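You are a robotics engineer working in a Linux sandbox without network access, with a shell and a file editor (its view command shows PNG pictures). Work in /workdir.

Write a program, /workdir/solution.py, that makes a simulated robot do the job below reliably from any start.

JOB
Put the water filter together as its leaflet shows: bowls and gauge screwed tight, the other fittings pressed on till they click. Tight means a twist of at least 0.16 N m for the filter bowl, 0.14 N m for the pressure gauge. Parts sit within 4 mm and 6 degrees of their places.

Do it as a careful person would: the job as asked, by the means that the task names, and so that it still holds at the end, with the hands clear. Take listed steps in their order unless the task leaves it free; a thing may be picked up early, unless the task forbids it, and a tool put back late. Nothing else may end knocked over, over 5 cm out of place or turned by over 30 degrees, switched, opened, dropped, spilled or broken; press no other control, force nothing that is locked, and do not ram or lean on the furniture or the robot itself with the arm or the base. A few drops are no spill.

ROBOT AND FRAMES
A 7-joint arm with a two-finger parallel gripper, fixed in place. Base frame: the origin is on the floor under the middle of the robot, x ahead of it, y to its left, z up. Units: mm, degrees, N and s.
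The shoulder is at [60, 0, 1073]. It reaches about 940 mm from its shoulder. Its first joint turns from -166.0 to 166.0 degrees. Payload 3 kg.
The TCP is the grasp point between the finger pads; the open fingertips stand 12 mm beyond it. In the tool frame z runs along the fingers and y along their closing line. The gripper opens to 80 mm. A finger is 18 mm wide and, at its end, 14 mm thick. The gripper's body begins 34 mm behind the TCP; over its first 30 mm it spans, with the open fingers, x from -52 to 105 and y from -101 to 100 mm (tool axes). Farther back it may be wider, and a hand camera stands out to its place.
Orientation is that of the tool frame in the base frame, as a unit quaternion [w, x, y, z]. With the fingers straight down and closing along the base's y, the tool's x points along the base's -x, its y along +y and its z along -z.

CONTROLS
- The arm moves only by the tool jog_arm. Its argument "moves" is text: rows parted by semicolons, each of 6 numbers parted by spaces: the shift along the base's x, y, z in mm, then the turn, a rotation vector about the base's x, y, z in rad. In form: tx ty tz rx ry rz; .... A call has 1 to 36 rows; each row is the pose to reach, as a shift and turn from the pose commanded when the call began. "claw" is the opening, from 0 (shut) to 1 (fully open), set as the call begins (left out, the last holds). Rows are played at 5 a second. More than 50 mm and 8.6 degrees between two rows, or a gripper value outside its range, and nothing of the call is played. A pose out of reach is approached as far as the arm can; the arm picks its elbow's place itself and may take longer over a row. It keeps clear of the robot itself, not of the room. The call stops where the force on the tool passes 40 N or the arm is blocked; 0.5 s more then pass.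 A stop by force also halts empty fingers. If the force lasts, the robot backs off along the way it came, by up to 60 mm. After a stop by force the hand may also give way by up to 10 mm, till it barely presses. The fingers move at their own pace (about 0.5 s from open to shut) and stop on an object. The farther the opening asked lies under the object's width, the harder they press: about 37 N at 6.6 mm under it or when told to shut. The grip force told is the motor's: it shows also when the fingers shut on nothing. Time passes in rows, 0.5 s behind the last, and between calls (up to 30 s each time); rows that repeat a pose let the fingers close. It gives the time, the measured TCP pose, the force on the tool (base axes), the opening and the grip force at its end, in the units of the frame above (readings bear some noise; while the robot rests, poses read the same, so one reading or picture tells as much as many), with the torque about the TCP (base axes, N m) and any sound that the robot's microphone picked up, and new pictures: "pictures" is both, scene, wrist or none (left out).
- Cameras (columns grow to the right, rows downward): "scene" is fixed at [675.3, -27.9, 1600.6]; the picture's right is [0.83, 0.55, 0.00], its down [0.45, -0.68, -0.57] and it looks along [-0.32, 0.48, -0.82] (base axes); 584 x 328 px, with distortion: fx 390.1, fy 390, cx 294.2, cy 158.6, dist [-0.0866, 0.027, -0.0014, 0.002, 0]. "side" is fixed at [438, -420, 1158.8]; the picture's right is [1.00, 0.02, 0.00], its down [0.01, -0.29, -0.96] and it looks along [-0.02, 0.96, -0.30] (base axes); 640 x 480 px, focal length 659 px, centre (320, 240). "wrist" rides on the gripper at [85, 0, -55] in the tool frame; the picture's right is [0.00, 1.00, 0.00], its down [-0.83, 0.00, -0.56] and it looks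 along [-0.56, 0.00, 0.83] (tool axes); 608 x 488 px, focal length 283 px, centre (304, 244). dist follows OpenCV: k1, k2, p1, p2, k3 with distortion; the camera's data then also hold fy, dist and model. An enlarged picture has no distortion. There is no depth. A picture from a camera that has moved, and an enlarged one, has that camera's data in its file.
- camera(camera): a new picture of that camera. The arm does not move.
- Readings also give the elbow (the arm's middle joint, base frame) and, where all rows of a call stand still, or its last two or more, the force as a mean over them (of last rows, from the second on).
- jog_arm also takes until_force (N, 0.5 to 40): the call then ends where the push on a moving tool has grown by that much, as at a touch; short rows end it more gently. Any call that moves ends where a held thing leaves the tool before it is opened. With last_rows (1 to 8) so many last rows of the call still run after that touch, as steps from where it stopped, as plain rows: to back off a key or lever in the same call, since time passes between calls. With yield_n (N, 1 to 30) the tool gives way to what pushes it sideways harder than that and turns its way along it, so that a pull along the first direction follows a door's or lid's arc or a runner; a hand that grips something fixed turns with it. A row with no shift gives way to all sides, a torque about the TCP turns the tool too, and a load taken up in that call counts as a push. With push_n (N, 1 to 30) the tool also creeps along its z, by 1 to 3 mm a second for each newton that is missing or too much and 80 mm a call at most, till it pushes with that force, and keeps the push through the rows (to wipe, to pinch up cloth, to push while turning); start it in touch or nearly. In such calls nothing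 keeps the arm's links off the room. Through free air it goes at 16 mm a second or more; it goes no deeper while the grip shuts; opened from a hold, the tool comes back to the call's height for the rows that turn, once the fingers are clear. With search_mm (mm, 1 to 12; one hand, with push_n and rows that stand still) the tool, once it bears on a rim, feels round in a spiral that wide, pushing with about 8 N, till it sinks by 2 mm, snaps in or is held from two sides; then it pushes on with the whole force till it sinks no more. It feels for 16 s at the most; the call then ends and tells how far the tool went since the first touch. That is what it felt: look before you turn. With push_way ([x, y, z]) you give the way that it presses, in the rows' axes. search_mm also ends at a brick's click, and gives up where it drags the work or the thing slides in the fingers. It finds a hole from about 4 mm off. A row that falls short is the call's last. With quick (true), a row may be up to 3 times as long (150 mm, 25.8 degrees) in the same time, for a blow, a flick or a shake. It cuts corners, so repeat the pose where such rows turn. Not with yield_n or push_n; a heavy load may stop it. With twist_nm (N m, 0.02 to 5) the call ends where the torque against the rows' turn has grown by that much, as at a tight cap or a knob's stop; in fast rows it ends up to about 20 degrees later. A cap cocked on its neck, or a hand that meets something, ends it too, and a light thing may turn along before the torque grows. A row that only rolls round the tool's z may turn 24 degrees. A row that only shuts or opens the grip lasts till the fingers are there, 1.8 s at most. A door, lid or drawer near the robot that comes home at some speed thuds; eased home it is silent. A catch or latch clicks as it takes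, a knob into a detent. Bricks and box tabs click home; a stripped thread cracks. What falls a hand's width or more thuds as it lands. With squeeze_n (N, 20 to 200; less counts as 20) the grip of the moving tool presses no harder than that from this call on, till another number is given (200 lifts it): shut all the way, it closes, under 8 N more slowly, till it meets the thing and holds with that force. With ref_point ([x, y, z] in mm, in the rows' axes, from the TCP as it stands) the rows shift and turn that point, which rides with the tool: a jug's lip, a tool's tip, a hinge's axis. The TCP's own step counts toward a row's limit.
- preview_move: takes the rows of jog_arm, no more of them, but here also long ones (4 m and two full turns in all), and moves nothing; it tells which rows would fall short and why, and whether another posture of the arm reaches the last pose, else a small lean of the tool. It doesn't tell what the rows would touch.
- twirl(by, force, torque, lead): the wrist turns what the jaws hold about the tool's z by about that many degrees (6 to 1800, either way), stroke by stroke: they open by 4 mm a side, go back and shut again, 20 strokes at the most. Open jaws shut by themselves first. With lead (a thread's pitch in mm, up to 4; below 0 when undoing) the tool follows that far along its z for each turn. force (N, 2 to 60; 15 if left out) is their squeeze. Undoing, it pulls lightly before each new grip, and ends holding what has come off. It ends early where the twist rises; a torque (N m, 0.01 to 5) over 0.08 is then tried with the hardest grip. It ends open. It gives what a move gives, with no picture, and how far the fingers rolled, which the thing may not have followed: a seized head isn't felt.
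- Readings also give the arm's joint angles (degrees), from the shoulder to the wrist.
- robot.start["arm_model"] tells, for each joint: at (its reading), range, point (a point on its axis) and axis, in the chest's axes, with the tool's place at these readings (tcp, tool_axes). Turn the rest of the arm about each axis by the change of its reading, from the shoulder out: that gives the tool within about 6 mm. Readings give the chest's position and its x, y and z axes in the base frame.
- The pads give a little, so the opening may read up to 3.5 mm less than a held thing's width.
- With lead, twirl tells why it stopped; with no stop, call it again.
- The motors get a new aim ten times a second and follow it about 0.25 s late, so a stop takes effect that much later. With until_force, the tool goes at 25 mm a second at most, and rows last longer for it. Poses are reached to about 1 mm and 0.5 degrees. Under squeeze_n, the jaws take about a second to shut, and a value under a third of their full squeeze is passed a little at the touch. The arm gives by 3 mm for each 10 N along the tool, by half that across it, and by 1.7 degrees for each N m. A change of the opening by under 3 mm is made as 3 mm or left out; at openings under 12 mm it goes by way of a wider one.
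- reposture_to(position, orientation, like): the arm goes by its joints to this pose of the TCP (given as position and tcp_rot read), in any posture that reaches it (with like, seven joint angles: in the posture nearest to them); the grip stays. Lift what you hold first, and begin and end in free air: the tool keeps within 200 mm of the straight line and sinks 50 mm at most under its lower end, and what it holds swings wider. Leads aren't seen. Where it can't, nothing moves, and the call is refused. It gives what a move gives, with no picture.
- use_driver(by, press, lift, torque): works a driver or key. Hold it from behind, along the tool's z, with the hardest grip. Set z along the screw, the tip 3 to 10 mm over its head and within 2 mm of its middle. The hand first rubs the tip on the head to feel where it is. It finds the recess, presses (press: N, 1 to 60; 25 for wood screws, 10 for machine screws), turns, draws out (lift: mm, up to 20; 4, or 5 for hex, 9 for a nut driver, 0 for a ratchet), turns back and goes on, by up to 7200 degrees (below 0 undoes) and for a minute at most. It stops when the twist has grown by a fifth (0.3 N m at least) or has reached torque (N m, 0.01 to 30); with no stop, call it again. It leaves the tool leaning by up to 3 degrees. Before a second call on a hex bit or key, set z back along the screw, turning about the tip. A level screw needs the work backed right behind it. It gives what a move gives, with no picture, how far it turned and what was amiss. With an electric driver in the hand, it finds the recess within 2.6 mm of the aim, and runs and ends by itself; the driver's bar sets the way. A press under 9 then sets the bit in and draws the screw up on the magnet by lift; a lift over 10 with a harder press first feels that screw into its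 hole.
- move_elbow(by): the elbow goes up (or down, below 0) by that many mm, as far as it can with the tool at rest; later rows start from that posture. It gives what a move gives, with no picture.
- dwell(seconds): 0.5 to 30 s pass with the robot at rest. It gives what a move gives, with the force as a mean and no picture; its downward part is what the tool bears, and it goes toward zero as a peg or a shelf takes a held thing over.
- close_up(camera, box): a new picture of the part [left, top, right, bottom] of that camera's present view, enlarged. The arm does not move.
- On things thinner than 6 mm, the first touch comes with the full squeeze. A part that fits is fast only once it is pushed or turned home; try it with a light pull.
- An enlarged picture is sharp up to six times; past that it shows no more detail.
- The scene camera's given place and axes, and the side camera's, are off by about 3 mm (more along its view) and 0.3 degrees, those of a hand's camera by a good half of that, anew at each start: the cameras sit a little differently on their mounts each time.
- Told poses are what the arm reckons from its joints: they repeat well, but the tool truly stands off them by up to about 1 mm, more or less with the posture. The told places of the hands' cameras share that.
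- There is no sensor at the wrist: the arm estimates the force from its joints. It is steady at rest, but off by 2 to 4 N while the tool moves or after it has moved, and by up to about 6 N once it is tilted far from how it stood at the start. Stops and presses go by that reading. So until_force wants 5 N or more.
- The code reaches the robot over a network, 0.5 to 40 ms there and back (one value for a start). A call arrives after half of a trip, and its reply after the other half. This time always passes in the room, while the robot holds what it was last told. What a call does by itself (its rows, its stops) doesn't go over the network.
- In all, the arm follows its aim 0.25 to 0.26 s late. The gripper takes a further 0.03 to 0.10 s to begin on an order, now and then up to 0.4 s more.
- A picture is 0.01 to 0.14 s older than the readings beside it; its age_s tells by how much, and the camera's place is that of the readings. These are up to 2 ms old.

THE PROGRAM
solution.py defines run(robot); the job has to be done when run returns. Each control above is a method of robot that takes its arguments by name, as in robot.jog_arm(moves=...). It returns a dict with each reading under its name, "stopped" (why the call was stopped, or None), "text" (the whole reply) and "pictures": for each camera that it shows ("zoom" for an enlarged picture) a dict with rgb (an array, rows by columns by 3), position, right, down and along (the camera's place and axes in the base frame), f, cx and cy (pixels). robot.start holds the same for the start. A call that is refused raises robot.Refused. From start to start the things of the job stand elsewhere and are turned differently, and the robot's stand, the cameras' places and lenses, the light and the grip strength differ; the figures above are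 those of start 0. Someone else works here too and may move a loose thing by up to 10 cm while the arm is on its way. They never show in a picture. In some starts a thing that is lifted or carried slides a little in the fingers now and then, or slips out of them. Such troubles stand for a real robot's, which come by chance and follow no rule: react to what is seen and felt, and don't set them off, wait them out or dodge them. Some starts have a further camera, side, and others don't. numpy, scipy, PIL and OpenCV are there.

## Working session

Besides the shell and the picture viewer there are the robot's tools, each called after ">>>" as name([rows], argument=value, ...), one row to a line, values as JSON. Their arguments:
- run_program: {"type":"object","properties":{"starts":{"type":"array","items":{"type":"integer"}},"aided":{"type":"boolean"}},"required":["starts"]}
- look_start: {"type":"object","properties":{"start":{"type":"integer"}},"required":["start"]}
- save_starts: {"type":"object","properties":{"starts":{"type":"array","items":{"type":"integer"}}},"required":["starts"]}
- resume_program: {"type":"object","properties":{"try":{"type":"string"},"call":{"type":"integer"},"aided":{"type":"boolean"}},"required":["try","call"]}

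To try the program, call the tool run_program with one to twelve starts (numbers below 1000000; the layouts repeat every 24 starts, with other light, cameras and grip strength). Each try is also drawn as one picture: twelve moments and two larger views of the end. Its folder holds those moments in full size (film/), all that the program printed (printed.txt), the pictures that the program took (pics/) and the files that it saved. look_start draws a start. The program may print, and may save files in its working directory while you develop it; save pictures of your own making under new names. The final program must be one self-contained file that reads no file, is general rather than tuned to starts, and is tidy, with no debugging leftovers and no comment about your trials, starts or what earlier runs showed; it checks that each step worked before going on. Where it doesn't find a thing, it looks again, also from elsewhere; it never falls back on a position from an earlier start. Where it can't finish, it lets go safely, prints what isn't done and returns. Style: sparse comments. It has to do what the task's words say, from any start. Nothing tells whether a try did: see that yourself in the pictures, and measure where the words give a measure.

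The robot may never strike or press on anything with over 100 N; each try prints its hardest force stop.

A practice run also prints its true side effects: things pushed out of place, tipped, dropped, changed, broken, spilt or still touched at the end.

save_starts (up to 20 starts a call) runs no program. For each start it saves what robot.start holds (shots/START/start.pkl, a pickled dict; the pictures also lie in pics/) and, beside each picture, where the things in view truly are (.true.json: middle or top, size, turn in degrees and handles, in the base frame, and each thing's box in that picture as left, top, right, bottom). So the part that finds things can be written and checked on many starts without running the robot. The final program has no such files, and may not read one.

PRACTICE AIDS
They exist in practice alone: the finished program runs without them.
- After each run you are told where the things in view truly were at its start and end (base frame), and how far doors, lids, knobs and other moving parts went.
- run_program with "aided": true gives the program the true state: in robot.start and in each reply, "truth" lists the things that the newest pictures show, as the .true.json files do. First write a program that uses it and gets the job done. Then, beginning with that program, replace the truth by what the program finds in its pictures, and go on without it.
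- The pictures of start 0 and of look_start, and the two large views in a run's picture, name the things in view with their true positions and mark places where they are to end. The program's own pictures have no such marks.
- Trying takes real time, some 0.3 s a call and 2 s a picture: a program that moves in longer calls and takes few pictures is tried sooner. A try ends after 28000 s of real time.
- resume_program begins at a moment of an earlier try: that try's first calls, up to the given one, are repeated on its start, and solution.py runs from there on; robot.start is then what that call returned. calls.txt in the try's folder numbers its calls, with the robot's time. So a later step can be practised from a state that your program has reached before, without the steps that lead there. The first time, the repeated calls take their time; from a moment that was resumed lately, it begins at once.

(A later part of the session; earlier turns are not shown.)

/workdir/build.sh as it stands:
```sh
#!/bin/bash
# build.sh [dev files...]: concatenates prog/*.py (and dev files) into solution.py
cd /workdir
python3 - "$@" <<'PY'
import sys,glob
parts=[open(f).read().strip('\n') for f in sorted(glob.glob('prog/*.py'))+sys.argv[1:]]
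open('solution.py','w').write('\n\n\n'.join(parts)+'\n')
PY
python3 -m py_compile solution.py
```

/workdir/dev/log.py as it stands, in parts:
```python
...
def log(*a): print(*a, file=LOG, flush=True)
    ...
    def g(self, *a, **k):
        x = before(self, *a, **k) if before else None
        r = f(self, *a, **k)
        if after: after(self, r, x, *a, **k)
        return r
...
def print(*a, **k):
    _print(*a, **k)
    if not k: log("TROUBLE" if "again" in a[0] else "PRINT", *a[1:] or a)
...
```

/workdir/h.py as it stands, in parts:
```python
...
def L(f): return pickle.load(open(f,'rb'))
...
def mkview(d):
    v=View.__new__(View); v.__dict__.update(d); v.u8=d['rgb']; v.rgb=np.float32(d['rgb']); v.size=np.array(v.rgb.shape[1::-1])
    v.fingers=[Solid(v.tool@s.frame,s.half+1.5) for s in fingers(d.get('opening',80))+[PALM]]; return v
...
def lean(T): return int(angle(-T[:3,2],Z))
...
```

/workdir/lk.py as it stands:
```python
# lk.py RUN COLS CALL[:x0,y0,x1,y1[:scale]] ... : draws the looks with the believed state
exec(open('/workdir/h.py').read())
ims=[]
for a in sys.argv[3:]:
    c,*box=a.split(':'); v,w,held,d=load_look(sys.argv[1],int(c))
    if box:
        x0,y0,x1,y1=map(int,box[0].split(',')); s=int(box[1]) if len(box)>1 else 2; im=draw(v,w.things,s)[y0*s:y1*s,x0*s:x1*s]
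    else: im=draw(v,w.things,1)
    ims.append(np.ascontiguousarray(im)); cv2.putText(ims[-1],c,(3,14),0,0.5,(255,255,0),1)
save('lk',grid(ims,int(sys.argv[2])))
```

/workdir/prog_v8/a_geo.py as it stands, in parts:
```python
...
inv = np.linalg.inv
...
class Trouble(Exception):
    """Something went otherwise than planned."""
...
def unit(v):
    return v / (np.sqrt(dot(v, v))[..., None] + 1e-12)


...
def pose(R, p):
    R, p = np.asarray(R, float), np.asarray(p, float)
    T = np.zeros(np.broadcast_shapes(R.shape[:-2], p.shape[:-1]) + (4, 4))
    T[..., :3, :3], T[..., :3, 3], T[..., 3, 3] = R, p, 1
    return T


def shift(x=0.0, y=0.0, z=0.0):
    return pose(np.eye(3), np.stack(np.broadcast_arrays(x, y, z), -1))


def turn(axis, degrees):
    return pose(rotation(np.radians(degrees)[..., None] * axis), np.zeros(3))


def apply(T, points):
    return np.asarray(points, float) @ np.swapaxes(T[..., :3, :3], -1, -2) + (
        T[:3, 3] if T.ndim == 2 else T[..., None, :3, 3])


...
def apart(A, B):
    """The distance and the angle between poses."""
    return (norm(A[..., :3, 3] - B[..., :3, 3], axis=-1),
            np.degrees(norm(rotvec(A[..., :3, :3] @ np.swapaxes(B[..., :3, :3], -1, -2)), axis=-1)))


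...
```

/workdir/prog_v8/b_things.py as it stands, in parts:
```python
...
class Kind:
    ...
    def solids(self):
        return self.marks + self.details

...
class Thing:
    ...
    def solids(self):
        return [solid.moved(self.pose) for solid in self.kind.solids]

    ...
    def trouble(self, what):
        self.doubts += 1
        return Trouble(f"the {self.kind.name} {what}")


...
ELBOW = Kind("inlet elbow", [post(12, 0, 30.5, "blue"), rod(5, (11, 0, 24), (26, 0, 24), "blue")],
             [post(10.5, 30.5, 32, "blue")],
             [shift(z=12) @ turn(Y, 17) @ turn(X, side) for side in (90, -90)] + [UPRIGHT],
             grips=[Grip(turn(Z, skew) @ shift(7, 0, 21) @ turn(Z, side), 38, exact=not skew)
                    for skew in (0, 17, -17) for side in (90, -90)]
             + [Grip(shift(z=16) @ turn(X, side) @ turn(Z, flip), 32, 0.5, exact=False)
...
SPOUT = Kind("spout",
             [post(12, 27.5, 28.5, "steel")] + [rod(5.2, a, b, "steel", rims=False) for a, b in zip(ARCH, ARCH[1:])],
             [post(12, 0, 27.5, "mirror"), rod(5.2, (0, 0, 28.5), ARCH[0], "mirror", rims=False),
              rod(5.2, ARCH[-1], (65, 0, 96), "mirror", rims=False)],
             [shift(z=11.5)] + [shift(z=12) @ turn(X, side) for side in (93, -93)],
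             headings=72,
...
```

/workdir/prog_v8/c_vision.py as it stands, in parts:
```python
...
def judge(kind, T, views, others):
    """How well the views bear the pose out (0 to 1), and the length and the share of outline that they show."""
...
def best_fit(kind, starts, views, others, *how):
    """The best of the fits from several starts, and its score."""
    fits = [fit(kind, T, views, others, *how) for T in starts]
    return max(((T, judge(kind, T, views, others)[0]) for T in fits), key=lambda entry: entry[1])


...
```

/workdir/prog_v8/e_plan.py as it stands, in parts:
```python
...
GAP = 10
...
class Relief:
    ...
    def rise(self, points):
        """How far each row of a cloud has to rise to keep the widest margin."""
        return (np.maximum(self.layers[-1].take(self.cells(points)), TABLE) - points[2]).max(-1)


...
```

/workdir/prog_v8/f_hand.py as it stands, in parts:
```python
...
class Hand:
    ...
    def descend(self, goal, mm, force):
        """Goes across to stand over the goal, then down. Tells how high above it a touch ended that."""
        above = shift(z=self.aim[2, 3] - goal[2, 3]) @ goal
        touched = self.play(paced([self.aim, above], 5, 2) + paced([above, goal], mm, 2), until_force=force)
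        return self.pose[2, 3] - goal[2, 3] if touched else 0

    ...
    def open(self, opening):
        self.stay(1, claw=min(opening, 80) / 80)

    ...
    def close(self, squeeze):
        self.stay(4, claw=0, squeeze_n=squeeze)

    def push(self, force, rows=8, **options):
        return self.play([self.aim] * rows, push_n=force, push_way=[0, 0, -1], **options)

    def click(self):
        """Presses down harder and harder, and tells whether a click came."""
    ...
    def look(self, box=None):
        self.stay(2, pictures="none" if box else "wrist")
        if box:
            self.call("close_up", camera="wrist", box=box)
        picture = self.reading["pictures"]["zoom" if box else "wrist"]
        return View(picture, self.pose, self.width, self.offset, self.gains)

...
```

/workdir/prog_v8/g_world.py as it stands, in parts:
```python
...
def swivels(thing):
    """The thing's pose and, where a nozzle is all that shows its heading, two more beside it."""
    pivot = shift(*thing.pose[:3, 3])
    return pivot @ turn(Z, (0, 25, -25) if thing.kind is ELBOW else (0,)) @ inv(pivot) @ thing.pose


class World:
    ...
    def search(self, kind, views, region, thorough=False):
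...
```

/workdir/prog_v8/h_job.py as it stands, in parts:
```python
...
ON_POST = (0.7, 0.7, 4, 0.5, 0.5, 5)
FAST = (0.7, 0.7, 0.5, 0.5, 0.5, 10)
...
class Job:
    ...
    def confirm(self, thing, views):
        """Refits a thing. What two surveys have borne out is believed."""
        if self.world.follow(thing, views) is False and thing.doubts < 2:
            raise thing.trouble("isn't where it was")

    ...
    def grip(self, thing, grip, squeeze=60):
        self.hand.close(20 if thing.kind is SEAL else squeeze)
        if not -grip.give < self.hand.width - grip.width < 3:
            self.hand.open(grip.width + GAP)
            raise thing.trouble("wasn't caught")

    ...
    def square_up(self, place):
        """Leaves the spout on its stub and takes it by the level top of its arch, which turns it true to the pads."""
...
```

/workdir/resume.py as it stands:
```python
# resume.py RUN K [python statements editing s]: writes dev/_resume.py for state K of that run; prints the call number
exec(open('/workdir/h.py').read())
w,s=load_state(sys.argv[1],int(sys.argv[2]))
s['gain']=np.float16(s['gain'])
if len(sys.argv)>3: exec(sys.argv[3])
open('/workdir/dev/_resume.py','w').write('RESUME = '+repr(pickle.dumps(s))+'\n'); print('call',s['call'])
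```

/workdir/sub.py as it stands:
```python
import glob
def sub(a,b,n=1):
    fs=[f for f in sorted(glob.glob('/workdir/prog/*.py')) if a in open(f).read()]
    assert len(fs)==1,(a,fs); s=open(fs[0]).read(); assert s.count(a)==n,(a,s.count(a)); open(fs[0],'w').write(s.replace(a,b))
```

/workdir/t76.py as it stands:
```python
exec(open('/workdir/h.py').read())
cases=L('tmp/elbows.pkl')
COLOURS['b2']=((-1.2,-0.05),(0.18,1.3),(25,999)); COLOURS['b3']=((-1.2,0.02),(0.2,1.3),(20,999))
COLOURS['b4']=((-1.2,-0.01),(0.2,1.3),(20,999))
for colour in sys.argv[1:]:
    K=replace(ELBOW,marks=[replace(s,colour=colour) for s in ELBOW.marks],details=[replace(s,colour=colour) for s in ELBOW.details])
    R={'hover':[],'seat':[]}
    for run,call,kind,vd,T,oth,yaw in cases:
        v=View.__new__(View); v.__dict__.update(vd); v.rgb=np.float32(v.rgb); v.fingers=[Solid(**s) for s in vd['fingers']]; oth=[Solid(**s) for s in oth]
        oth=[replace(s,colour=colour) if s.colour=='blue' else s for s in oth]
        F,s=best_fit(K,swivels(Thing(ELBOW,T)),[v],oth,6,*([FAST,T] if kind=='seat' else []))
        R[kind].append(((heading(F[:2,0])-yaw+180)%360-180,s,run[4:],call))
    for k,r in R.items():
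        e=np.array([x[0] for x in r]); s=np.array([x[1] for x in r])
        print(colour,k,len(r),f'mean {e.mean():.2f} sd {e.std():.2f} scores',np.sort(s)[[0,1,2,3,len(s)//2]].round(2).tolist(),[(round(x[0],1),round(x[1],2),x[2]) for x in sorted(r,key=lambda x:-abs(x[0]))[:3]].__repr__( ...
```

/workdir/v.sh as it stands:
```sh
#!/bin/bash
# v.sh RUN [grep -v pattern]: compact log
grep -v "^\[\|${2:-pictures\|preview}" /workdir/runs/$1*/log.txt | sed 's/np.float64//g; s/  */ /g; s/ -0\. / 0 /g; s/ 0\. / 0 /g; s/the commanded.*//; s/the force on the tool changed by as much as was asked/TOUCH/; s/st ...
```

```bash
cd /workdir && export OMP_NUM_THREADS=1; W=160 ./v.sh 074_start173 | awk '/take inlet/{c++} c>=4' | sed 's/ q\[[^]]*\]//' | sed -n 7,45p;  W=160 ./v.sh 074_start173 | grep "^ base" | awk '{print $0}' | sed 's/tilt.*yaw/yaw/' | tail -22 | cut -c1-110; python3 lk.py 074_start173 2 595 597
```

```text
deliver inlet elbow seat
 #668 n31 {} p[352.7 506.4 861.7] F[1.5 -0.5 2.3] w38.1 g34 
 base True score 0.75 share 0.31 moved [2.2 0.9 0 ] 0.1 err [ 3.2 -0.5 0 ] tilt 0.0/0 yaw -44.1/-44.0
 #670 n12 {uf: 8} p[354.2 507.4 809.4] F[-0.5 0.3 1.1] w38.1 g34 
 base True score 0.63 share 0.18 moved [ 0.7 -0.1 0 ] 0.4 err [ 3.9 -0.6 0 ] tilt 0.0/0 yaw -44.4/-44.0
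 in hand: err [ 2.9 1. -0.9] tilt 0.5/1 yaw 136.2/-43.0
 #672 n10 {uf: 6} p[354.7 508.1 795.9] F[0.5 0.1 0.2] w38.1 g34 row 8: TOUCH; 
 #673 n8 {push_n: 10 search_mm: 5} p[351.8 505.9 786.4] F[3.0 -1.6 7.6] w38.1 g34 
 #674 n8 {push_n: 10} p[351.7 505.7 786.4] F[3.3 -1.6 9.8] w38.1 g34 
 #675 n8 {push_n: 17} p[351.8 505.8 786.2] F[1.9 -1.5 15.9] w38.1 g34 
 #676 n8 {push_n: 24} p[350.2 504.2 781.0] F[-3.4 1.7 -4.9] w38.1 g34 row 3: the force on the tool passed its limit at 40 N (the readi
 #677 n5 {push_n: 2} p[350.4 504.5 781.0] F[-5.6 -0.1 1.2] w38.1 g34 
 #678 n1 {claw: 0.6} p[350.4 504.5 781.0] F[0.7 1.1 0.7] w48.2 g0 
 #679 n3 {} p[352.0 504.5 840.9] F[0.4 -1.0 0.7] w48.2 g0 
 base True score 0.72 share 0.27 moved [-3. -1.2 0 ] 2.2 err [ 3.9 -0.8 0 ] tilt 0.0/0 yaw -42.2/-42.0
 fit seat inlet elbow score 0.66>0.80 share 0.31 by [1.1 0.5 0.7] [-0.1 0.4 -5.1] err [2.6 0.5 0.7] tilt 0.4/0 yaw 132.7/-46.0
take spout at [459. 196.5 814.4] -> seat cost 0.1 lean 00 grip 0
 #681 n1 {claw: 0.26} p[352.3 504.6 841.1] F[0.1 -0.8 0.6] w20.0 g0 
 #683 n10 {} p[440.8 213.5 929.7] F[-1.5 0.8 0.8] w20.0 g0 
 #686 n15 {} p[441.6 213.8 930.4] F[-1.2 1.2 1.7] w20.0 g0 
 #688 n15 {uf: 8} p[441.9 214.3 869.7] F[-0.5 1.3 1.0] w20.0 g0 
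 #689 n4 {claw: 0 squeeze_n: 60} p[441.9 214.3 869.7] F[-0.2 1.8 1.0] w9.9 g34 
deliver spout seat
 #691 n8 {} p[514.2 357.2 925.0] F[-1.5 -1.5 0.5] w9.9 g33 
 base True score 0.69 share 0.21 moved [-3.4 0 0. ] 0.0 err [ 0.5 -0.8 0 ] tilt 0.0/0 yaw -42.2/-42.0
 in hand: err [ 2.4 -0.5 -0.4] tilt 0.3/2 yaw -42.2/-44.0
 #693 n12 {uf: 6} p[511.7 356.6 903.0] F[-0.1 -0.3 1.4] w9.9 g34 row 11: TOUCH; 
 #694 n8 {push_n: 4 search_mm: 5} p[510.3 357.3 891.9] F[-0.3 -0.2 1.7] w9.9 g34 row 8: it sank and bears again or is held from two si
 #695 n1 {claw: 0.3} p[510.3 357.3 891.9] F[-0.2 0.0 1.2] w24.9 g0 
 #696 n6 {} p[524.4 344.4 906.0] F[-1.3 1.0 0.6] w24.9 g0 
 #697 n4 {claw: 0 squeeze_n: 60} p[524.2 344.6 905.8] F[-1.3 1.4 1.1] w9.2 g34 
 #698 n8 {push_n: 10} p[524.5 344.5 905.5] F[-1.5 0.1 10.3] w9.2 g34 
 #699 n8 {push_n: 17} p[524.9 344.4 904.2] F[-3.3 -2.6 17.5] w9.2 g34 heard: snap
 #700 n5 {push_n: 2} p[524.2 344.0 904.3] F[-1.0 -0.4 0.0] w9.2 g34 
 #701 n1 {claw: 0.26} p[524.2 344.0 904.4] F[-0.6 0.0 -0.2] w20.2 g0 
 #702 n3 {} p[523.9 344.5 964.2] F[-0.1 0.6 -0.6] w20.2 g0 
 base True score 0.72 share 0.19 moved [ 0.1 -0.3 0 ] 0.0 err [ 0.6 -1.1 0 ] tilt 0.0/0 yaw -42.2/-42.0
 fit seat spout score 0.49>0.50 share 0.78 by [ 0.7 0.4 -0.1] [0.4 0.3 0.1] err [ 1.2 -1.9 -1.2] tilt 0.5/0 yaw -42.1/-42.0
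 #704 n1 {claw: 0.38} p[523.9 344.6 963.8] F[-0.1 0.9 -0.7] w30.1 g0 
 base True score 0.71 share 0.39 moved [ 4.4 -1.2 0 ] 0.3 err [ 3.7 -1.3 0 ] yaw -45.7/-45.0
 base True score 0.65 share 0.24 moved [0.3 0.3 0 ] 0.2 err [ 4. -1.1 0 ] yaw -45.9/-45.0
 base True score 0.73 share 0.32 moved [-2.5 -1. 0 ] 1.2 err [ 2.5 -1.1 0 ] yaw -44.6/-45.0
 base True score 0.73 share 0.31 moved [ 1. -0.3 0 ] 0.2 err [ 3.5 -0.3 0 ] yaw -44.5/-44.0
 base True score 0.64 share 0.38 moved [-0.3 0.2 0 ] 0.1 err [ 3.2 -0.2 0 ] yaw -44.6/-44.0
 base True score 0.56 share 0.24 moved [0.1 0.2 0 ] 0.2 err [3.3 0.1 0 ] yaw -44.4/-44.0
 base True score 0.64 share 0.32 moved [-0. -0.1 0 ] 0.3 err [ 3.3 0 0 ] yaw -44.6/-44.0
 base True score 0.75 share 0.37 moved [-0.8 -2.2 0 ] 0.1 err [ 2.5 -2.3 0 ] yaw -44.6/-44.0
 base True score 0.68 share 0.36 moved [ 0.8 -1.5 0 ] 0.0 err [ 2. -2.6 0 ] yaw -44.6/-44.0
 base True score 0.71 share 0.40 moved [0.9 2.3 0 ] 0.1 err [2. 1.1 0 ] yaw -44.7/-44.0
 base True score 0.58 share 0.22 moved [0.4 0.8 0 ] 0.4 err [2.3 1.9 0 ] yaw -44.2/-44.0
 base True score 0.67 share 0.33 moved [-0. -0.1 0 ] 0.5 err [2.3 1.8 0 ] yaw -44.7/-44.0
 base True score 0.72 share 0.39 moved [-0.1 -4. 0 ] 0.2 err [ 2.2 -2.1 0 ] yaw -44.6/-44.0
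 base True score 0.74 share 0.31 moved [3.7 0.1 0 ] 0.0 err [ 4.9 -0.8 0 ] yaw -44.6/-44.0
 base True score 0.57 share 0.17 moved [0.4 0.3 0 ] 0.2 err [ 5.3 -0.5 0 ] yaw -44.8/-44.0
 base True score 0.72 share 0.47 moved [-2.2 -2.4 0 ] 0.8 err [ 1.1 -1.9 0 ] yaw -44.0/-44.0
 base True score 0.79 share 0.40 moved [ 1.1 -0.7 0 ] 0.0 err [ 1.9 -2. 0 ] yaw -44.0/-44.0
 base True score 0.75 share 0.31 moved [2.2 0.9 0 ] 0.1 err [ 3.2 -0.5 0 ] yaw -44.1/-44.0
 base True score 0.63 share 0.18 moved [ 0.7 -0.1 0 ] 0.4 err [ 3.9 -0.6 0 ] yaw -44.4/-44.0
 base True score 0.72 share 0.27 moved [-3. -1.2 0 ] 2.2 err [ 3.9 -0.8 0 ] yaw -42.2/-42.0
 base True score 0.69 share 0.21 moved [-3.4 0 0. ] 0.0 err [ 0.5 -0.8 0 ] yaw -42.2/-42.0
 base True score 0.72 share 0.19 moved [ 0.1 -0.3 0 ] 0.0 err [ 0.6 -1.1 0 ] yaw -42.2/-42.0
```

View /workdir/tmp/lk.png

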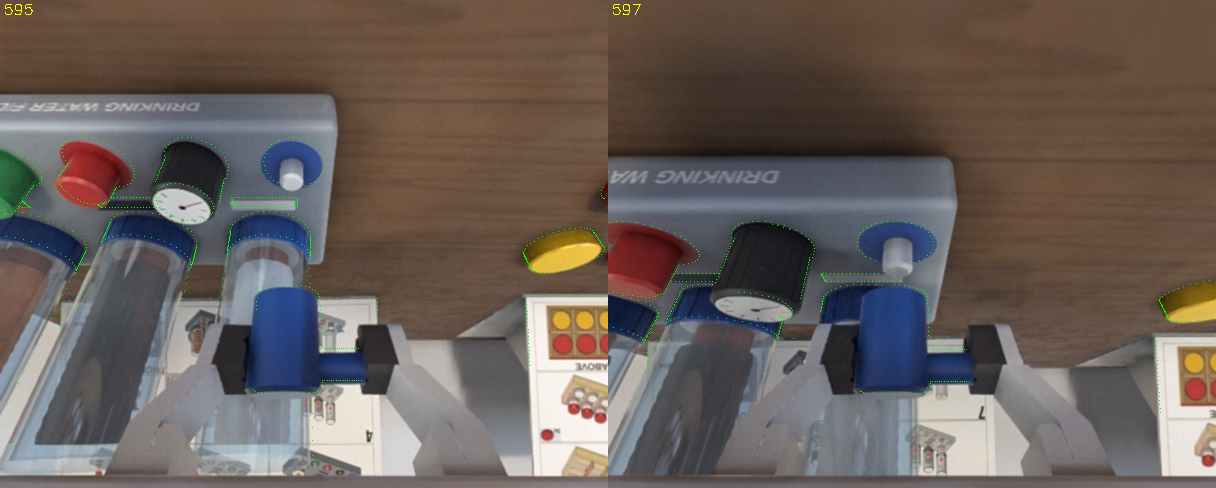

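```bash
cd /workdir && cat > t82.py <<'EOF'
import glob,re,numpy as np,sys
name=sys.argv[1]
rows=[]
for d in sorted(glob.glob('runs/0[5-7]*')):
    try: Ls=open(d+'/log.txt').read().split('\n')
    except: continue
    for i,l in enumerate(Ls):
        if l.startswith(f'deliver {name} seat'):
            j=i+1
            while j<len(Ls) and not Ls[j].startswith(('take','survey','deliver','screw')): j+=1
            seg=Ls[i:j]; k=[n for n,x in enumerate(seg) if 'in hand' in x]
            if not k: continue
            P=lambda x:np.array(eval(re.search(r' p(\[[^\]]*\])',x)[1]))
            low=seg[k[0]+1]; srch=[x for x in seg if 'search_mm' in x]
            fit=[x for x in seg if 'fit seat' in x]; base=[x for x in seg if 'follow filter base' in x]
            e=None
            if fit and 'yaw' in fit[-1] and 'yaw' in base[-1]:
                e=(float(fit[-1].split('/')[-1])-float(base[-1].split('/')[-1])+180)%360-180
            ws=[float(re.search(r' w([\d.]+)',x)[1]) for x in seg[k[0]+1:] if x.startswith('    #') and ('push_n' in x or 'until' in x)]
            snap=[x for x in seg if 'snap' in x]
            rows.append((d[5:],len(srch),e,(P(srch[-1])-P(low))[:2].round(1).tolist() if srch else None,ws[0],min(ws),(P(snap[0])-P(low))[:2].round(1).tolist() if snap else None))
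print(len(rows),'searched',sum(r[1]>0 for r in rows))
for s in (0,1):
    e=np.array([r[2] for r in rows if r[2] is not None and (r[1]>0)==s]); print('search' if s else 'straight',len(e),np.sort(e).astype(int).tolist())
for r in rows:
    if r[1] or r[5]<r[4]-3: print(*r)
EOF
python3 t82.py "inlet elbow"
```

```text
38 searched 25
straight 13 [-1, -1, -1, 0, 0, 0, 0, 0, 0, 1, 1, 1, 2]
search 24 [-4, -1, -1, -1, -1, -1, 0, 0, 0, 0, 0, 0, 0, 0, 0, 0, 1, 1, 1, 1, 1, 1, 1, 8]
051_start116 1 1.0 [-1.2, 0.4] 37.5 37.5 [-0.9, -0.2]
054_start208 0 0.0 None 38.0 0.0 [-0.8, 0.7]
066_start121 1 -1.0 [-5.5, -0.1] 37.2 37.2 [-5.1, -0.2]
066_start125 1 0.0 [-1.0, -0.3] 37.0 37.0 [-1.5, -0.5]
066_start128 1 1.0 [-0.7, -0.1] 37.6 37.6 [-1.1, 0.1]
066_start135 1 0.0 [-1.1, -0.2] 37.4 37.4 [-1.0, -0.1]
066_start141 1 -1.0 [-1.0, -1.0] 37.5 37.5 [-0.9, -0.4]
071_start146 1 0.0 [-0.7, 1.0] 37.1 37.1 [-0.5, 1.2]
071_start150 1 0.0 [-1.5, -0.6] 37.2 37.2 [-1.7, -0.5]
071_start151 1 1.0 [-1.2, -0.2] 37.6 37.6 [-1.6, 0.0]
071_start153 1 0.0 [-1.3, -0.2] 37.5 37.5 [-1.6, -0.2]
071_start154 1 0.0 [-0.3, -1.5] 37.4 37.2 [-0.7, -2.0]
071_start158 1 -1.0 [-1.5, -0.5] 37.0 37.0 [-1.5, 0.0]
071_start160 1 0.0 [-1.4, 0.3] 37.4 37.4 [-2.0, 0.1]
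071_start162 1 0.0 [-0.9, 0.3] 37.5 37.5 [-1.4, 0.3]
071_start163 1 8.0 [-0.9, 0.1] 37.2 37.2 [-1.6, -0.1]
073_start161 1 1.0 [-0.1, 0.5] 38.1 38.1 [-0.1, 0.5]
074_start168 1 0.0 [-1.6, -1.4] 37.4 37.4 [-1.2, -1.0]
074_start169 1 1.0 [-0.5, 0.9] 37.1 37.1 [-0.9, 0.9]
074_start172 1 1.0 [-1.6, -0.1] 37.5 37.5 [-1.3, -0.6]
074_start173 1 None [0.2, -11.3] 24.2 0.0 None
074_start173 1 -4.0 [-2.9, -2.2] 38.1 38.1 [-4.5, -3.9]
074_start175 1 0.0 [-0.4, -0.8] 37.6 37.6 [-0.5, -0.5]
074_start176 1 1.0 [-0.5, -1.1] 37.8 37.8 [-0.8, -1.1]
074_start177 1 -1.0 [-0.8, -1.0] 37.4 37.4 [-0.9, -0.9]
074_start178 1 -1.0 [0.4, -0.3] 37.7 37.4 [0.6, -0.1]
```

```bash
cd /workdir && export OMP_NUM_THREADS=1; python3 - <<'EOF'
from sub import sub
sub('''            if hand.descend(shift(z=depth) @ tool, 3, 6) + depth < 4.5:
                return
            found = hand.push(force, search_mm=5)
''','''            short = hand.descend(shift(z=depth) @ tool, 3, 6) + depth
            self.check_hold()
            if short < 4.5:
                return
            found = hand.push(force, search_mm=5)
            self.check_hold()
''')
sub('''    def lower(self, tool):''','''    def check_hold(self):
        """A part that has swung round between the pads has to be set down and taken anew."""
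        move, width = self.held, self.hand.width
        if width < move.grip.width - move.grip.give - 1:
            if width > 8:
                move.grip = replace(move.grip, width=width, exact=False)
            raise Trouble(f"the {move.thing.kind.name} has slipped")

    def lower(self, tool):''')
EOF
grep -n "^\[.*call 592 " runs/074_start173/log.txt; K=$(grep "^\[.*call 592 " runs/074_start173/log.txt | sed 's/\[//; s/\].*//'); python3 resume.py 074_start173 $K && ./build.sh dev/log.py dev/_resume.py && echo built
```

```text
734:[61] call 592 cpu 185
call 592
built
```

>>> resume_program(try="074_start173", call=592, aided=true)

```text
start 173: the program ran to its end; ended at 1288 s after 39 calls; force stops 0; side effects: none; picture: runs/075_start173/film.png
truly, at the start (base frame, mm): filter base middle [460.0, 467.0, 770.0], turned -45.0 degrees; cartridge seal middle [568.0, 321.0, 736.0], turned 131.0 degrees; sediment cartridge middle [273.0, 557.0, 777.0], turned 111.0 degrees; cartridge seal middle [443.0, 661.0, 736.0], turned 34.0 degrees; carbon cartridge middle [352.0, 606.0, 777.0], turned 45.0 degrees; cartridge seal middle [296.0, 666.0, 736.0], turned 46.0 degrees; ceramic cartridge middle [337.0, 800.0, 777.0], turned 70.0 degrees; filter bowl middle [718.0, 348.0, 758.0], turned -123.0 degrees; filter bowl middle [630.0, 481.0, 758.0], turned -76.0 degrees; filter bowl middle [333.0, 269.0, 758.0], turned -21.0 degrees; inlet elbow middle [206.0, 422.0, 740.0], turned -146.0 degrees; pressure gauge middle [295.0, 391.0, 744.0], turned 72.0 degrees; drain cap middle [165.0, 548.0, 740.0], turned 169.0 degrees; tap knob middle [220.0, 620.0, 742.0], turned 35.0 degrees; filter spout middle [459.0, 198.0, 815.0], turned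 -43.0 degrees; jar lid middle [137.0, 648.0, 738.0], turned 45.0 degrees
truly, at the end (base frame, mm): filter base middle [459.0, 463.0, 770.0], turned -44.0 degrees; cartridge seal middle [476.0, 482.0, 784.0], turned 87.0 degrees; sediment cartridge middle [416.0, 540.0, 837.0], turned 141.0 degrees; cartridge seal middle [416.0, 540.0, 784.0], turned 140.0 degrees; carbon cartridge middle [477.0, 481.0, 837.0], turned 121.0 degrees; cartridge seal middle [538.0, 423.0, 784.0], turned 17.0 degrees; ceramic cartridge middle [537.0, 422.0, 837.0], turned 86.0 degrees; filter bowl middle [416.0, 541.0, 828.0], turned 121.0 degrees; filter bowl middle [477.0, 482.0, 828.0], turned -25.0 degrees; filter bowl middle [538.0, 422.0, 828.0], turned -7.0 degrees; inlet elbow middle [349.0, 508.0, 778.0], turned -23.0 degrees; pressure gauge middle [392.0, 469.0, 776.0], turned -64.0 degrees; drain cap middle [430.0, 433.0, 772.0], turned 19.0 degrees; tap knob middle [467.0, 397.0, 774.0], turned -159.0 degrees; filter spout middle [525.0, 340.0, 836.0], turned -44.0 degrees; spout holder middle [456.0, 199.0, 743.0], turned -42.0 degrees
Not done: inlet elbow (clicked on askew)
```

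```bash
cd /workdir && W=170 ./v.sh 075_start173 | head -24
```

```text
deliver inlet elbow seat
 #594 n12 {} p[351.2 509.1 862.3] F[1.4 0.3 1.5] w38.1 g34 q[58 22 -1 131 -38 6 48] 
 base True score 0.72 share 0.31 moved [4. 0.2 0 ] 0.0 err [ 5.2 -0.7 0 ] tilt 0.0/0 yaw -44.6/-44.0
 #596 n12 {uf: 8} p[354.4 510.4 810.2] F[1.0 -1.3 0.6] w38.1 g34 q[64 30 -9 128 -42 0 53] 
 base True score 0.58 share 0.18 moved [0.1 0.2 0 ] 0.4 err [ 5.3 -0.5 0 ] tilt 0.0/0 yaw -44.9/-44.0
 in hand: err [ 3. 0.8 -0.7] tilt 0.1/1 yaw 135.4/-44.0
 #598 n10 {uf: 6} p[354.4 510.7 796.3] F[-0.3 -2.0 3.0] w38.1 g34 q[66 32 -11 127 -42 -2 55] row 7: TOUCH; 
 #599 n8 {push_n: 10 search_mm: 5} p[354.1 510.5 786.9] F[0.2 0.1 4.1] w38.1 g34 q[68 34 -12 127 -41 -2 56] row 8: it sank and bears again or is held from two sides; 
 #600 n8 {push_n: 10} p[354.1 510.9 786.7] F[0.4 -1.3 9.7] w38.1 g34 q[68 34 -13 127 -41 -2 56] 
 #601 n8 {push_n: 17} p[354.3 511.4 783.4] F[-0.7 -4.5 16.4] w36.7 g34 q[68 35 -13 126 -41 -2 56] 
 #602 n8 {push_n: 24} p[358.6 509.4 779.7] F[4.4 -8.5 24.3] w28.2 g34 q[69 35 -14 126 -41 -3 57] heard: snap
 #603 n5 {push_n: 2} p[358.6 509.4 779.6] F[6.1 -3.0 3.2] w28.2 g34 q[69 35 -14 126 -41 -3 56] 
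 #604 n1 {claw: 0.6} p[356.6 511.1 780.3] F[-2.0 2.6 1.7] w47.3 g0 q[70 35 -15 126 -41 -2 57] 
 #605 n3 {} p[354.4 510.7 838.3] F[0.7 -0.2 0.3] w48.2 g0 q[61 26 -5 130 -38 4 50] 
 base True score 0.70 share 0.25 moved [-0.5 -0.6 0 ] 0.7 err [ 4.8 -1.1 0 ] tilt 0.0/0 yaw -44.2/-44.0
 fit seat inlet elbow score 0.45>0.82 share 0.31 by [1.3 0.8 0.6] [-0.1 0.5 18.8] err [ 3. -0.3 0.5] tilt 0.5/0 yaw 154.6/-23.0
take spout at [458.9 196.6 814.4] -> seat cost 0.1 lean 00 grip 0
 #607 n1 {claw: 0.26} p[354.4 510.6 839.2] F[1.1 0.4 0.0] w20.0 g0 q[61 26 -5 130 -38 4 50] 
 #609 n11 {} p[439.9 213.8 929.3] F[0.4 1.9 -0.3] w20.0 g0 q[29 -6 1 149 0 36 -17] 
 #612 n14 {} p[440.7 213.9 930.3] F[-0.8 0.3 0.9] w20.0 g0 q[23 -5 7 148 1 37 73] 
 #614 n14 {uf: 8} p[441.4 214.3 870.4] F[-0.4 1.1 1.3] w20.0 g0 q[22 4 7 150 -1 27 72] 
 #615 n4 {claw: 0 squeeze_n: 60} p[441.4 214.4 870.5] F[0.1 1.4 1.3] w9.5 g34 q[22 4 7 150 -1 27 72] 
deliver spout seat
 #617 n8 {} p[511.2 357.8 926.5] F[-1.3 -0.4 -0.6] w9.5 g34 q[29 16 10 121 -5 44 86] 
```

```bash
cd /workdir && cat > t83.py <<'EOF'
exec(open('/workdir/h2.py').read())
for d in sorted(glob.glob('runs/0[67]*')):
    run=d[5:]
    try: Ls=open(d+'/log.txt').read().split('\n')
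    except: continue
    for i,l in enumerate(Ls):
        if l.startswith('deliver inlet elbow seat'):
            j=i+1
            while j<len(Ls) and not Ls[j].startswith(('take','survey','deliver','screw')): j+=1
            seg=Ls[i:j]; k=[n for n,x in enumerate(seg) if 'in hand' in x]
            if not k: continue
            c=[int(re.search(r'#(\d+)',x)[1]) for x in seg[:k[0]] if "'wrist'" in x][-1]
            D=L(d+f'/look{c:04d}.pkl'); tool=D['view']['tool']; g=D['state']['held'][6]
            v=mkview(D['view']); T=tool@inv(g)
            F,s=best_fit(ELBOW,[T],[v],[],5,(5,5,5,5,5,10),T)
            tip=apply(inv(tool)@F,(26,0,24)); tip0=apply(inv(g),(26,0,24)); ax=apply(inv(tool)@F,(0,0,24))
            P=lambda x:np.array(eval(re.search(r' p(\[[^\]]*\])',x)[1])); Fo=lambda x:np.array(eval(re.search(r' F(\[[^\]]*\])',x)[1]))
            pushes=[x for x in seg if 'push_n' in x and 'search' not in x][:-1]
            hx=unit(tool[:3,0]*[1,1,0])
            print(run[4:],'lean',lean(tool),'tip',tip[[0,2]],'plan',tip0[[0,2]],'g',re.search(r' g(\d+)',seg[k[0]+1])[1],' '.join(f"{Fo(x)[2]:.0f}/{Fo(x)@hx:.0f}/{P(x)[2]-tool[2,3]+24:.1f}" for x in pushes[:4]))
EOF
OMP_NUM_THREADS=1 python3 t83.py
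```

```text
start120 lean 22 tip [-6.2  2.3] plan [-1.1  0.1] g 34 9/-1/1.9 17/1/1.7 23/3/0.4
start121 lean 22 tip [-4.8  6.1] plan [-1.   4.3] g 42 10/-5/1.1 16/-2/0.2
start123 lean 23 tip [-6.9  2.9] plan [-2.2  0.4] g 33 10/1/0.9 17/3/0.7 23/4/0.6 29/8/-0.5
start124 lean 21 tip [-1.6 -0.1] plan [-1.3  0.5] g 39 10/0/1.0 18/2/0.7 24/3/-0.6
start125 lean 22 tip [-2.4  5.3] plan [-0.7  4.6] g 37 10/2/0.9 17/3/0.7 24/4/-0.2
start128 lean 29 tip [-5.9  2.6] plan [-1.5  0.3] g 37 10/-0/1.1 17/1/1.0 24/2/0.9 30/1/0.1
start132 lean 30 tip [-3.3  0.7] plan [-1.9  0.1] g 41 10/-0/2.3 17/0/2.2 25/-0/1.3
start133 lean 23 tip [-3.6  1.2] plan [-1.3  0.2] g 42 9/-2/1.4 16/-0/1.2 24/2/1.0 30/5/0.4
start135 lean 22 tip [-2.6  3.7] plan [-1.6  4.3] g 38 10/5/1.1 16/7/1.0 23/10/0.8 29/12/-0.4
start140 lean 22 tip [-5.4  3.8] plan [-0.6  0.2] g 51 10/4/1.4 17/4/1.2 24/6/1.1 30/6/1.2
start141 lean 21 tip [-7.7  3.5] plan [-1.   0.1] g 46 9/1/2.0 17/1/2.0 24/3/1.9 30/6/0.8
start146 lean 22 tip [-5.   6.5] plan [-1.5  4.7] g 32 10/1/1.5 17/3/1.4 22/5/0.4
start150 lean 23 tip [-2.5  5. ] plan [-1.1  4.3] g 33 10/3/0.9 17/5/0.8 24/6/-0.4
start151 lean 22 tip [-4.9  1. ] plan [-2.3  0.1] g 39 10/-1/1.6 18/2/1.4 24/4/0.3
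start153 lean 21 tip [-5.4  2.3] plan [-1.1  0.4] g 35 11/3/1.1 16/4/1.0 25/5/0.0
start154 lean 22 tip [-8.4  7.8] plan [-1.5  4.2] g 38 9/-1/1.3 17/-2/1.1 25/-2/0.1
start155 lean 22 tip [-2.1  0.8] plan [-1.   0.7] g 37 10/2/0.5 17/5/0.4 24/5/0.2 29/9/-1.0
start158 lean 22 tip [-4.9  7.5] plan [-1.5  4.5] g 37 8/4/1.7 17/6/1.6 23/8/1.5 31/11/0.1
start160 lean 22 tip [-5.2  1.6] plan [-1.7  0. ] g 48 11/6/1.8 17/8/2.1 24/9/1.1
start162 lean 22 tip [-5.8  2.1] plan [-1.4  0.4] g 40 11/3/1.5 17/5/1.4 23/7/1.3 30/10/0.3
start163 lean 22 tip [-1.3  1.4] plan [-0.7  0.8] g 39 9/2/0.6 17/4/0.5 24/8/-0.4
start167 lean 30 tip [-4.9  2. ] plan [-1.7  0.3] g 40 11/-0/1.4 16/1/1.4 23/4/0.3
start161 lean 22 tip [-2.5 -0.3] plan [-1.1 -0.3] g 42 10/5/1.9 18/5/1.2 23/6/1.1 30/8/-0.1
start168 lean 21 tip [-4.   1.8] plan [-0.8  0.5] g 38 10/3/1.2 17/5/1.0 24/9/-0.2
start169 lean 22 tip [-2.1  3.9] plan [-1.4  4.6] g 40 10/1/1.1 16/2/1.0 23/5/-0.1
start170 lean 22 tip [-4.2  1.4] plan [-2.1  0.3] g 39 10/3/1.0 16/5/0.8 24/5/-0.1
start171 lean 22 tip [-3.4  1.5] plan [-1.1  0.5] g 30 10/1/1.6 17/3/1.5 24/7/0.3
start172 lean 22 tip [-4.   2.6] plan [-0.7  0.2] g 37 10/-0/1.5 16/2/1.5 24/4/1.3 30/6/0.1
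start173 lean 22 tip [-4.8  1.5] plan [-0.8  0.3] g 35 10/2/-4.3 16/3/-4.4 24/6/-4.5 3/1/-8.5
start173 lean 23 tip [-3.9 -0.4] plan [-0.9  0.2] g 34 10/-1/0.5 16/-0/0.3 -5/1/-4.9
start174 lean 22 tip [-6.1  2.5] plan [-1.5 -0.1] g 50 9/2/1.1 16/3/0.3
start175 lean 22 tip [-5.4  2.1] plan [-1.   0.1] g 38 9/4/1.4 17/7/1.3 22/9/1.1 29/12/0.0
start176 lean 29 tip [-6.2  2.4] plan [-1.4 -0.1] g 40 11/0/1.7 16/1/1.7 21/4/0.7
start177 lean 22 tip [-4.2  1.6] plan [-2.1  0.3] g 50 9/3/1.8 16/4/1.7 22/6/1.6 30/8/0.5
start178 lean 22 tip [-9.2  5.7] plan [-0.9  0.5] g 38 9/-3/1.2 17/-3/1.0 23/-2/0.2
start179 lean 22 tip [-2.2 -0.6] plan [-1.5 -0.2] g 36 11/2/1.7 17/5/1.6 24/7/1.5 29/8/0.5
start173 lean 22 tip [-4.2  1. ] plan [-0.8  0.3] g 34 10/1/0.4 16/4/-2.9 24/3/-6.6
```

```bash
cd /workdir && cat > t84.py <<'EOF'
import glob,re
for d in sorted(glob.glob('runs/0*')):
    try: Ls=open(d+'/log.txt').read().split('\n')
    except: continue
    for i,l in enumerate(Ls):
        if l.startswith('deliver') and l.endswith('seat'):
            j=i+1
            while j<len(Ls) and not Ls[j].startswith(('take','survey','deliver','screw')): j+=1
            seg=Ls[i:j]; k=[n for n,x in enumerate(seg) if "'claw': 0, 'squeeze_n': 20" in x]
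            if k and 'seal' not in l:
                fit=[x for x in seg if 'fit seat' in x]; base=[x for x in seg if 'follow filter base' in x]; sn=[x for x in seg[k[0]:] if 'snap' in x]
                print(d[5:],l[8:-5],'snap' if sn else 'NO',re.search(r'F\[[^\]]*\]',sn[0])[0] if sn else '',fit[-1].split('yaw')[-1] if fit and 'yaw' in fit[-1] else '',base[-1].split('yaw')[-1][:14] if base else '')
EOF
python3 t84.py
```

```text
054_start208 tap knob snap F[-5.7, -6.7, 30.2]  -43.3/-164.0  -43.3/-43.0
054_start208 inlet elbow snap F[-3.9, -4.4, 24.0]  136.5/-43.0  -43.3/-43.0
054_start208 spout snap F[-2.0, -3.5, 23.9]  -43.0/-42.0  -43.3/-43.0
074_start173 inlet elbow NO    -44.8/-44.0
```

```bash
cd /workdir && export OMP_NUM_THREADS=1; python3 - <<'EOF'
from sub import sub
sub('''        """Presses the held thing home, and with the shut fingertips on its top if the pinch doesn't do it."""
        hand, move = self.hand, self.held
        if move.thing.kind is SPOUT and "snap" not in hand.heard:
            self.square_up(place)
        if hand.click():
            return
        self.held, move.thing.pose, move.thing.seat = None, place, move.seat
        hand.open(move.grip.width + GAP)
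        hand.rise(40)
        hand.close(20)
        hand.descend(shift(z=-40) @ hand.aim, 3, 6)
        if not hand.click():
            raise move.thing.trouble("doesn't click")
''','''        """Presses the held thing home in the pinch, else with the shut fingertips. The elbow may swivel in a pinch."""
        hand, move, thing = self.hand, self.held, self.held.thing
        if thing.kind is SPOUT and "snap" not in hand.heard:
            self.square_up(place)
        if hand.click(()) if thing.kind is ELBOW else hand.click():
            return
        self.held, thing.pose, thing.seat = None, place, move.seat
        hand.open(move.grip.width + GAP)
        hand.rise(60)
        if thing.kind is ELBOW:
            self.check_heading(thing)
        hand.close(20)
        hand.descend(shift(z=-60) @ hand.aim, 3, 6)
        if not hand.click():
            raise thing.trouble("doesn't click")
''')
sub('''        if hand.click(()) if thing.kind is ELBOW else hand.click():
            return
''','''        if hand.ease_off() if thing.kind is ELBOW else hand.click():
            return
''')
sub('''        self.push(2, rows=5)
        return "snap" in self.heard
''','''        return self.ease_off()

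    def ease_off(self):
        """Takes the push off, and tells whether a click has come."""
        self.push(2, rows=5)
        return "snap" in self.heard
''')
sub('''    def press(self, place):''','''    def fit_seated(self, thing):
        """Fits a thing on its post to a new picture. Gives its pose, the score and whether enough of it shows."""
        world, views = self.world, [self.look()]
        self.confirm(world.base, views)
        others, thing.pose = world.solids([thing]), world.base.pose @ thing.seat.place
        spread = FAST if thing.seat.is_fast else ON_POST
        T, score = best_fit(thing.kind, swivels(thing), views, others, 6, spread, thing.pose)
        return T, score, judge(thing.kind, T, views, others)[2] > 0.3

    def check_heading(self, thing):
        T, score, _ = self.fit_seated(thing)
        if score < 0.5 or apart(T, thing.pose)[1] > 3.5:
            thing.pose, thing.seat = T, thing.seat if score >= 0.5 else None
            raise thing.trouble("doesn't stand right on its stub")

    def press(self, place):''')
sub('''        views = [self.look()]
        self.confirm(world.base, views)
        others, place = world.solids([thing]), world.base.pose @ seat.place
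        thing.pose = place
        T, score = best_fit(thing.kind, swivels(thing), views, others, 6, FAST if seat.is_fast else ON_POST, place)
        shown = judge(thing.kind, T, views, others)[2] > 0.3
        self.placed = None
''','''        T, score, shown = self.fit_seated(thing)
        self.placed, place = None, thing.pose
''')
sub('''    """The thing's pose and, where a nozzle is all that shows its heading, two more beside it."""
    pivot = shift(*thing.pose[:3, 3])
    return pivot @ turn(Z, (0, 25, -25) if thing.kind is ELBOW else (0,)) @ inv(pivot) @ thing.pose
''','''    """The thing's pose and, where a nozzle is all that shows its heading, more beside it."""
    pivot = shift(*thing.pose[:3, 3])
    ways = (0,) if thing.kind is not ELBOW else np.arange(12) * 30 if thing.seat else (0, 25, -25)
    return pivot @ turn(Z, ways) @ inv(pivot) @ thing.pose
''')
EOF
awk 'length>120{print FILENAME":"FNR": "length}' prog/*.py; ./build.sh dev/log.py dev/_resume.py && echo built; sed -i 's/swivels(Thing(ELBOW,T))/swivels(Thing(ELBOW,T,SEATS[0] if kind=="seat" else None))/' t76.py; python3 t76.py blue
```

```text
built
blue hover 38 mean -0.60 sd 0.49 scores [0.93, 0.93, 0.93, 0.93, 0.93] [((-2.0), (0.93), 'start103'), ((-1.4), (0.93), 'start234'), ((-1.3), (0.93), 'start121')]
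blue seat 36 mean -0.68 sd 0.75 scores [0.76, 0.77, 0.78, 0.8, 0.84] [((-2.4), (0.83), 'start209'), ((-1.9), (0.85), 'start128'), ((-1.8), (0.85), 'start211')]
```

>>> resume_program(try="074_start173", call=592, aided=true)

```text
start 173: the program ran to its end; ended at 1449 s after 91 calls; force stops 0; side effects: none; picture: runs/076_start173/film.png
truly, at the start (base frame, mm): filter base middle [460.0, 467.0, 770.0], turned -45.0 degrees; cartridge seal middle [568.0, 321.0, 736.0], turned 131.0 degrees; sediment cartridge middle [273.0, 557.0, 777.0], turned 111.0 degrees; cartridge seal middle [443.0, 661.0, 736.0], turned 34.0 degrees; carbon cartridge middle [352.0, 606.0, 777.0], turned 45.0 degrees; cartridge seal middle [296.0, 666.0, 736.0], turned 46.0 degrees; ceramic cartridge middle [337.0, 800.0, 777.0], turned 70.0 degrees; filter bowl middle [718.0, 348.0, 758.0], turned -123.0 degrees; filter bowl middle [630.0, 481.0, 758.0], turned -76.0 degrees; filter bowl middle [333.0, 269.0, 758.0], turned -21.0 degrees; inlet elbow middle [206.0, 422.0, 740.0], turned -146.0 degrees; pressure gauge middle [295.0, 391.0, 744.0], turned 72.0 degrees; drain cap middle [165.0, 548.0, 740.0], turned 169.0 degrees; tap knob middle [220.0, 620.0, 742.0], turned 35.0 degrees; filter spout middle [459.0, 198.0, 815.0], turned -43.0 degrees; jar lid middle [137.0, 648.0, 738.0], turned 45.0 degrees
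truly, at the end (base frame, mm): filter base middle [459.0, 463.0, 770.0], turned -45.0 degrees; sediment cartridge middle [417.0, 541.0, 837.0], turned 141.0 degrees; carbon cartridge middle [477.0, 481.0, 837.0], turned 121.0 degrees; ceramic cartridge middle [537.0, 422.0, 837.0], turned 86.0 degrees; filter bowl middle [417.0, 541.0, 828.0], turned 121.0 degrees; filter bowl middle [477.0, 482.0, 828.0], turned -26.0 degrees; filter bowl middle [538.0, 422.0, 828.0], turned -7.0 degrees; inlet elbow middle [351.0, 511.0, 778.0], turned -44.0 degrees; pressure gauge middle [393.0, 470.0, 776.0], turned -64.0 degrees; drain cap middle [430.0, 433.0, 772.0], turned 18.0 degrees; tap knob middle [467.0, 397.0, 774.0], turned -159.0 degrees; filter spout middle [525.0, 340.0, 836.0], turned -44.0 degrees; spout holder middle [456.0, 200.0, 743.0], turned -42.0 degrees
Looking again: stopped in row 5: the held thing left the tool; the commanded pose is now the measured one
The filter is put together.
```

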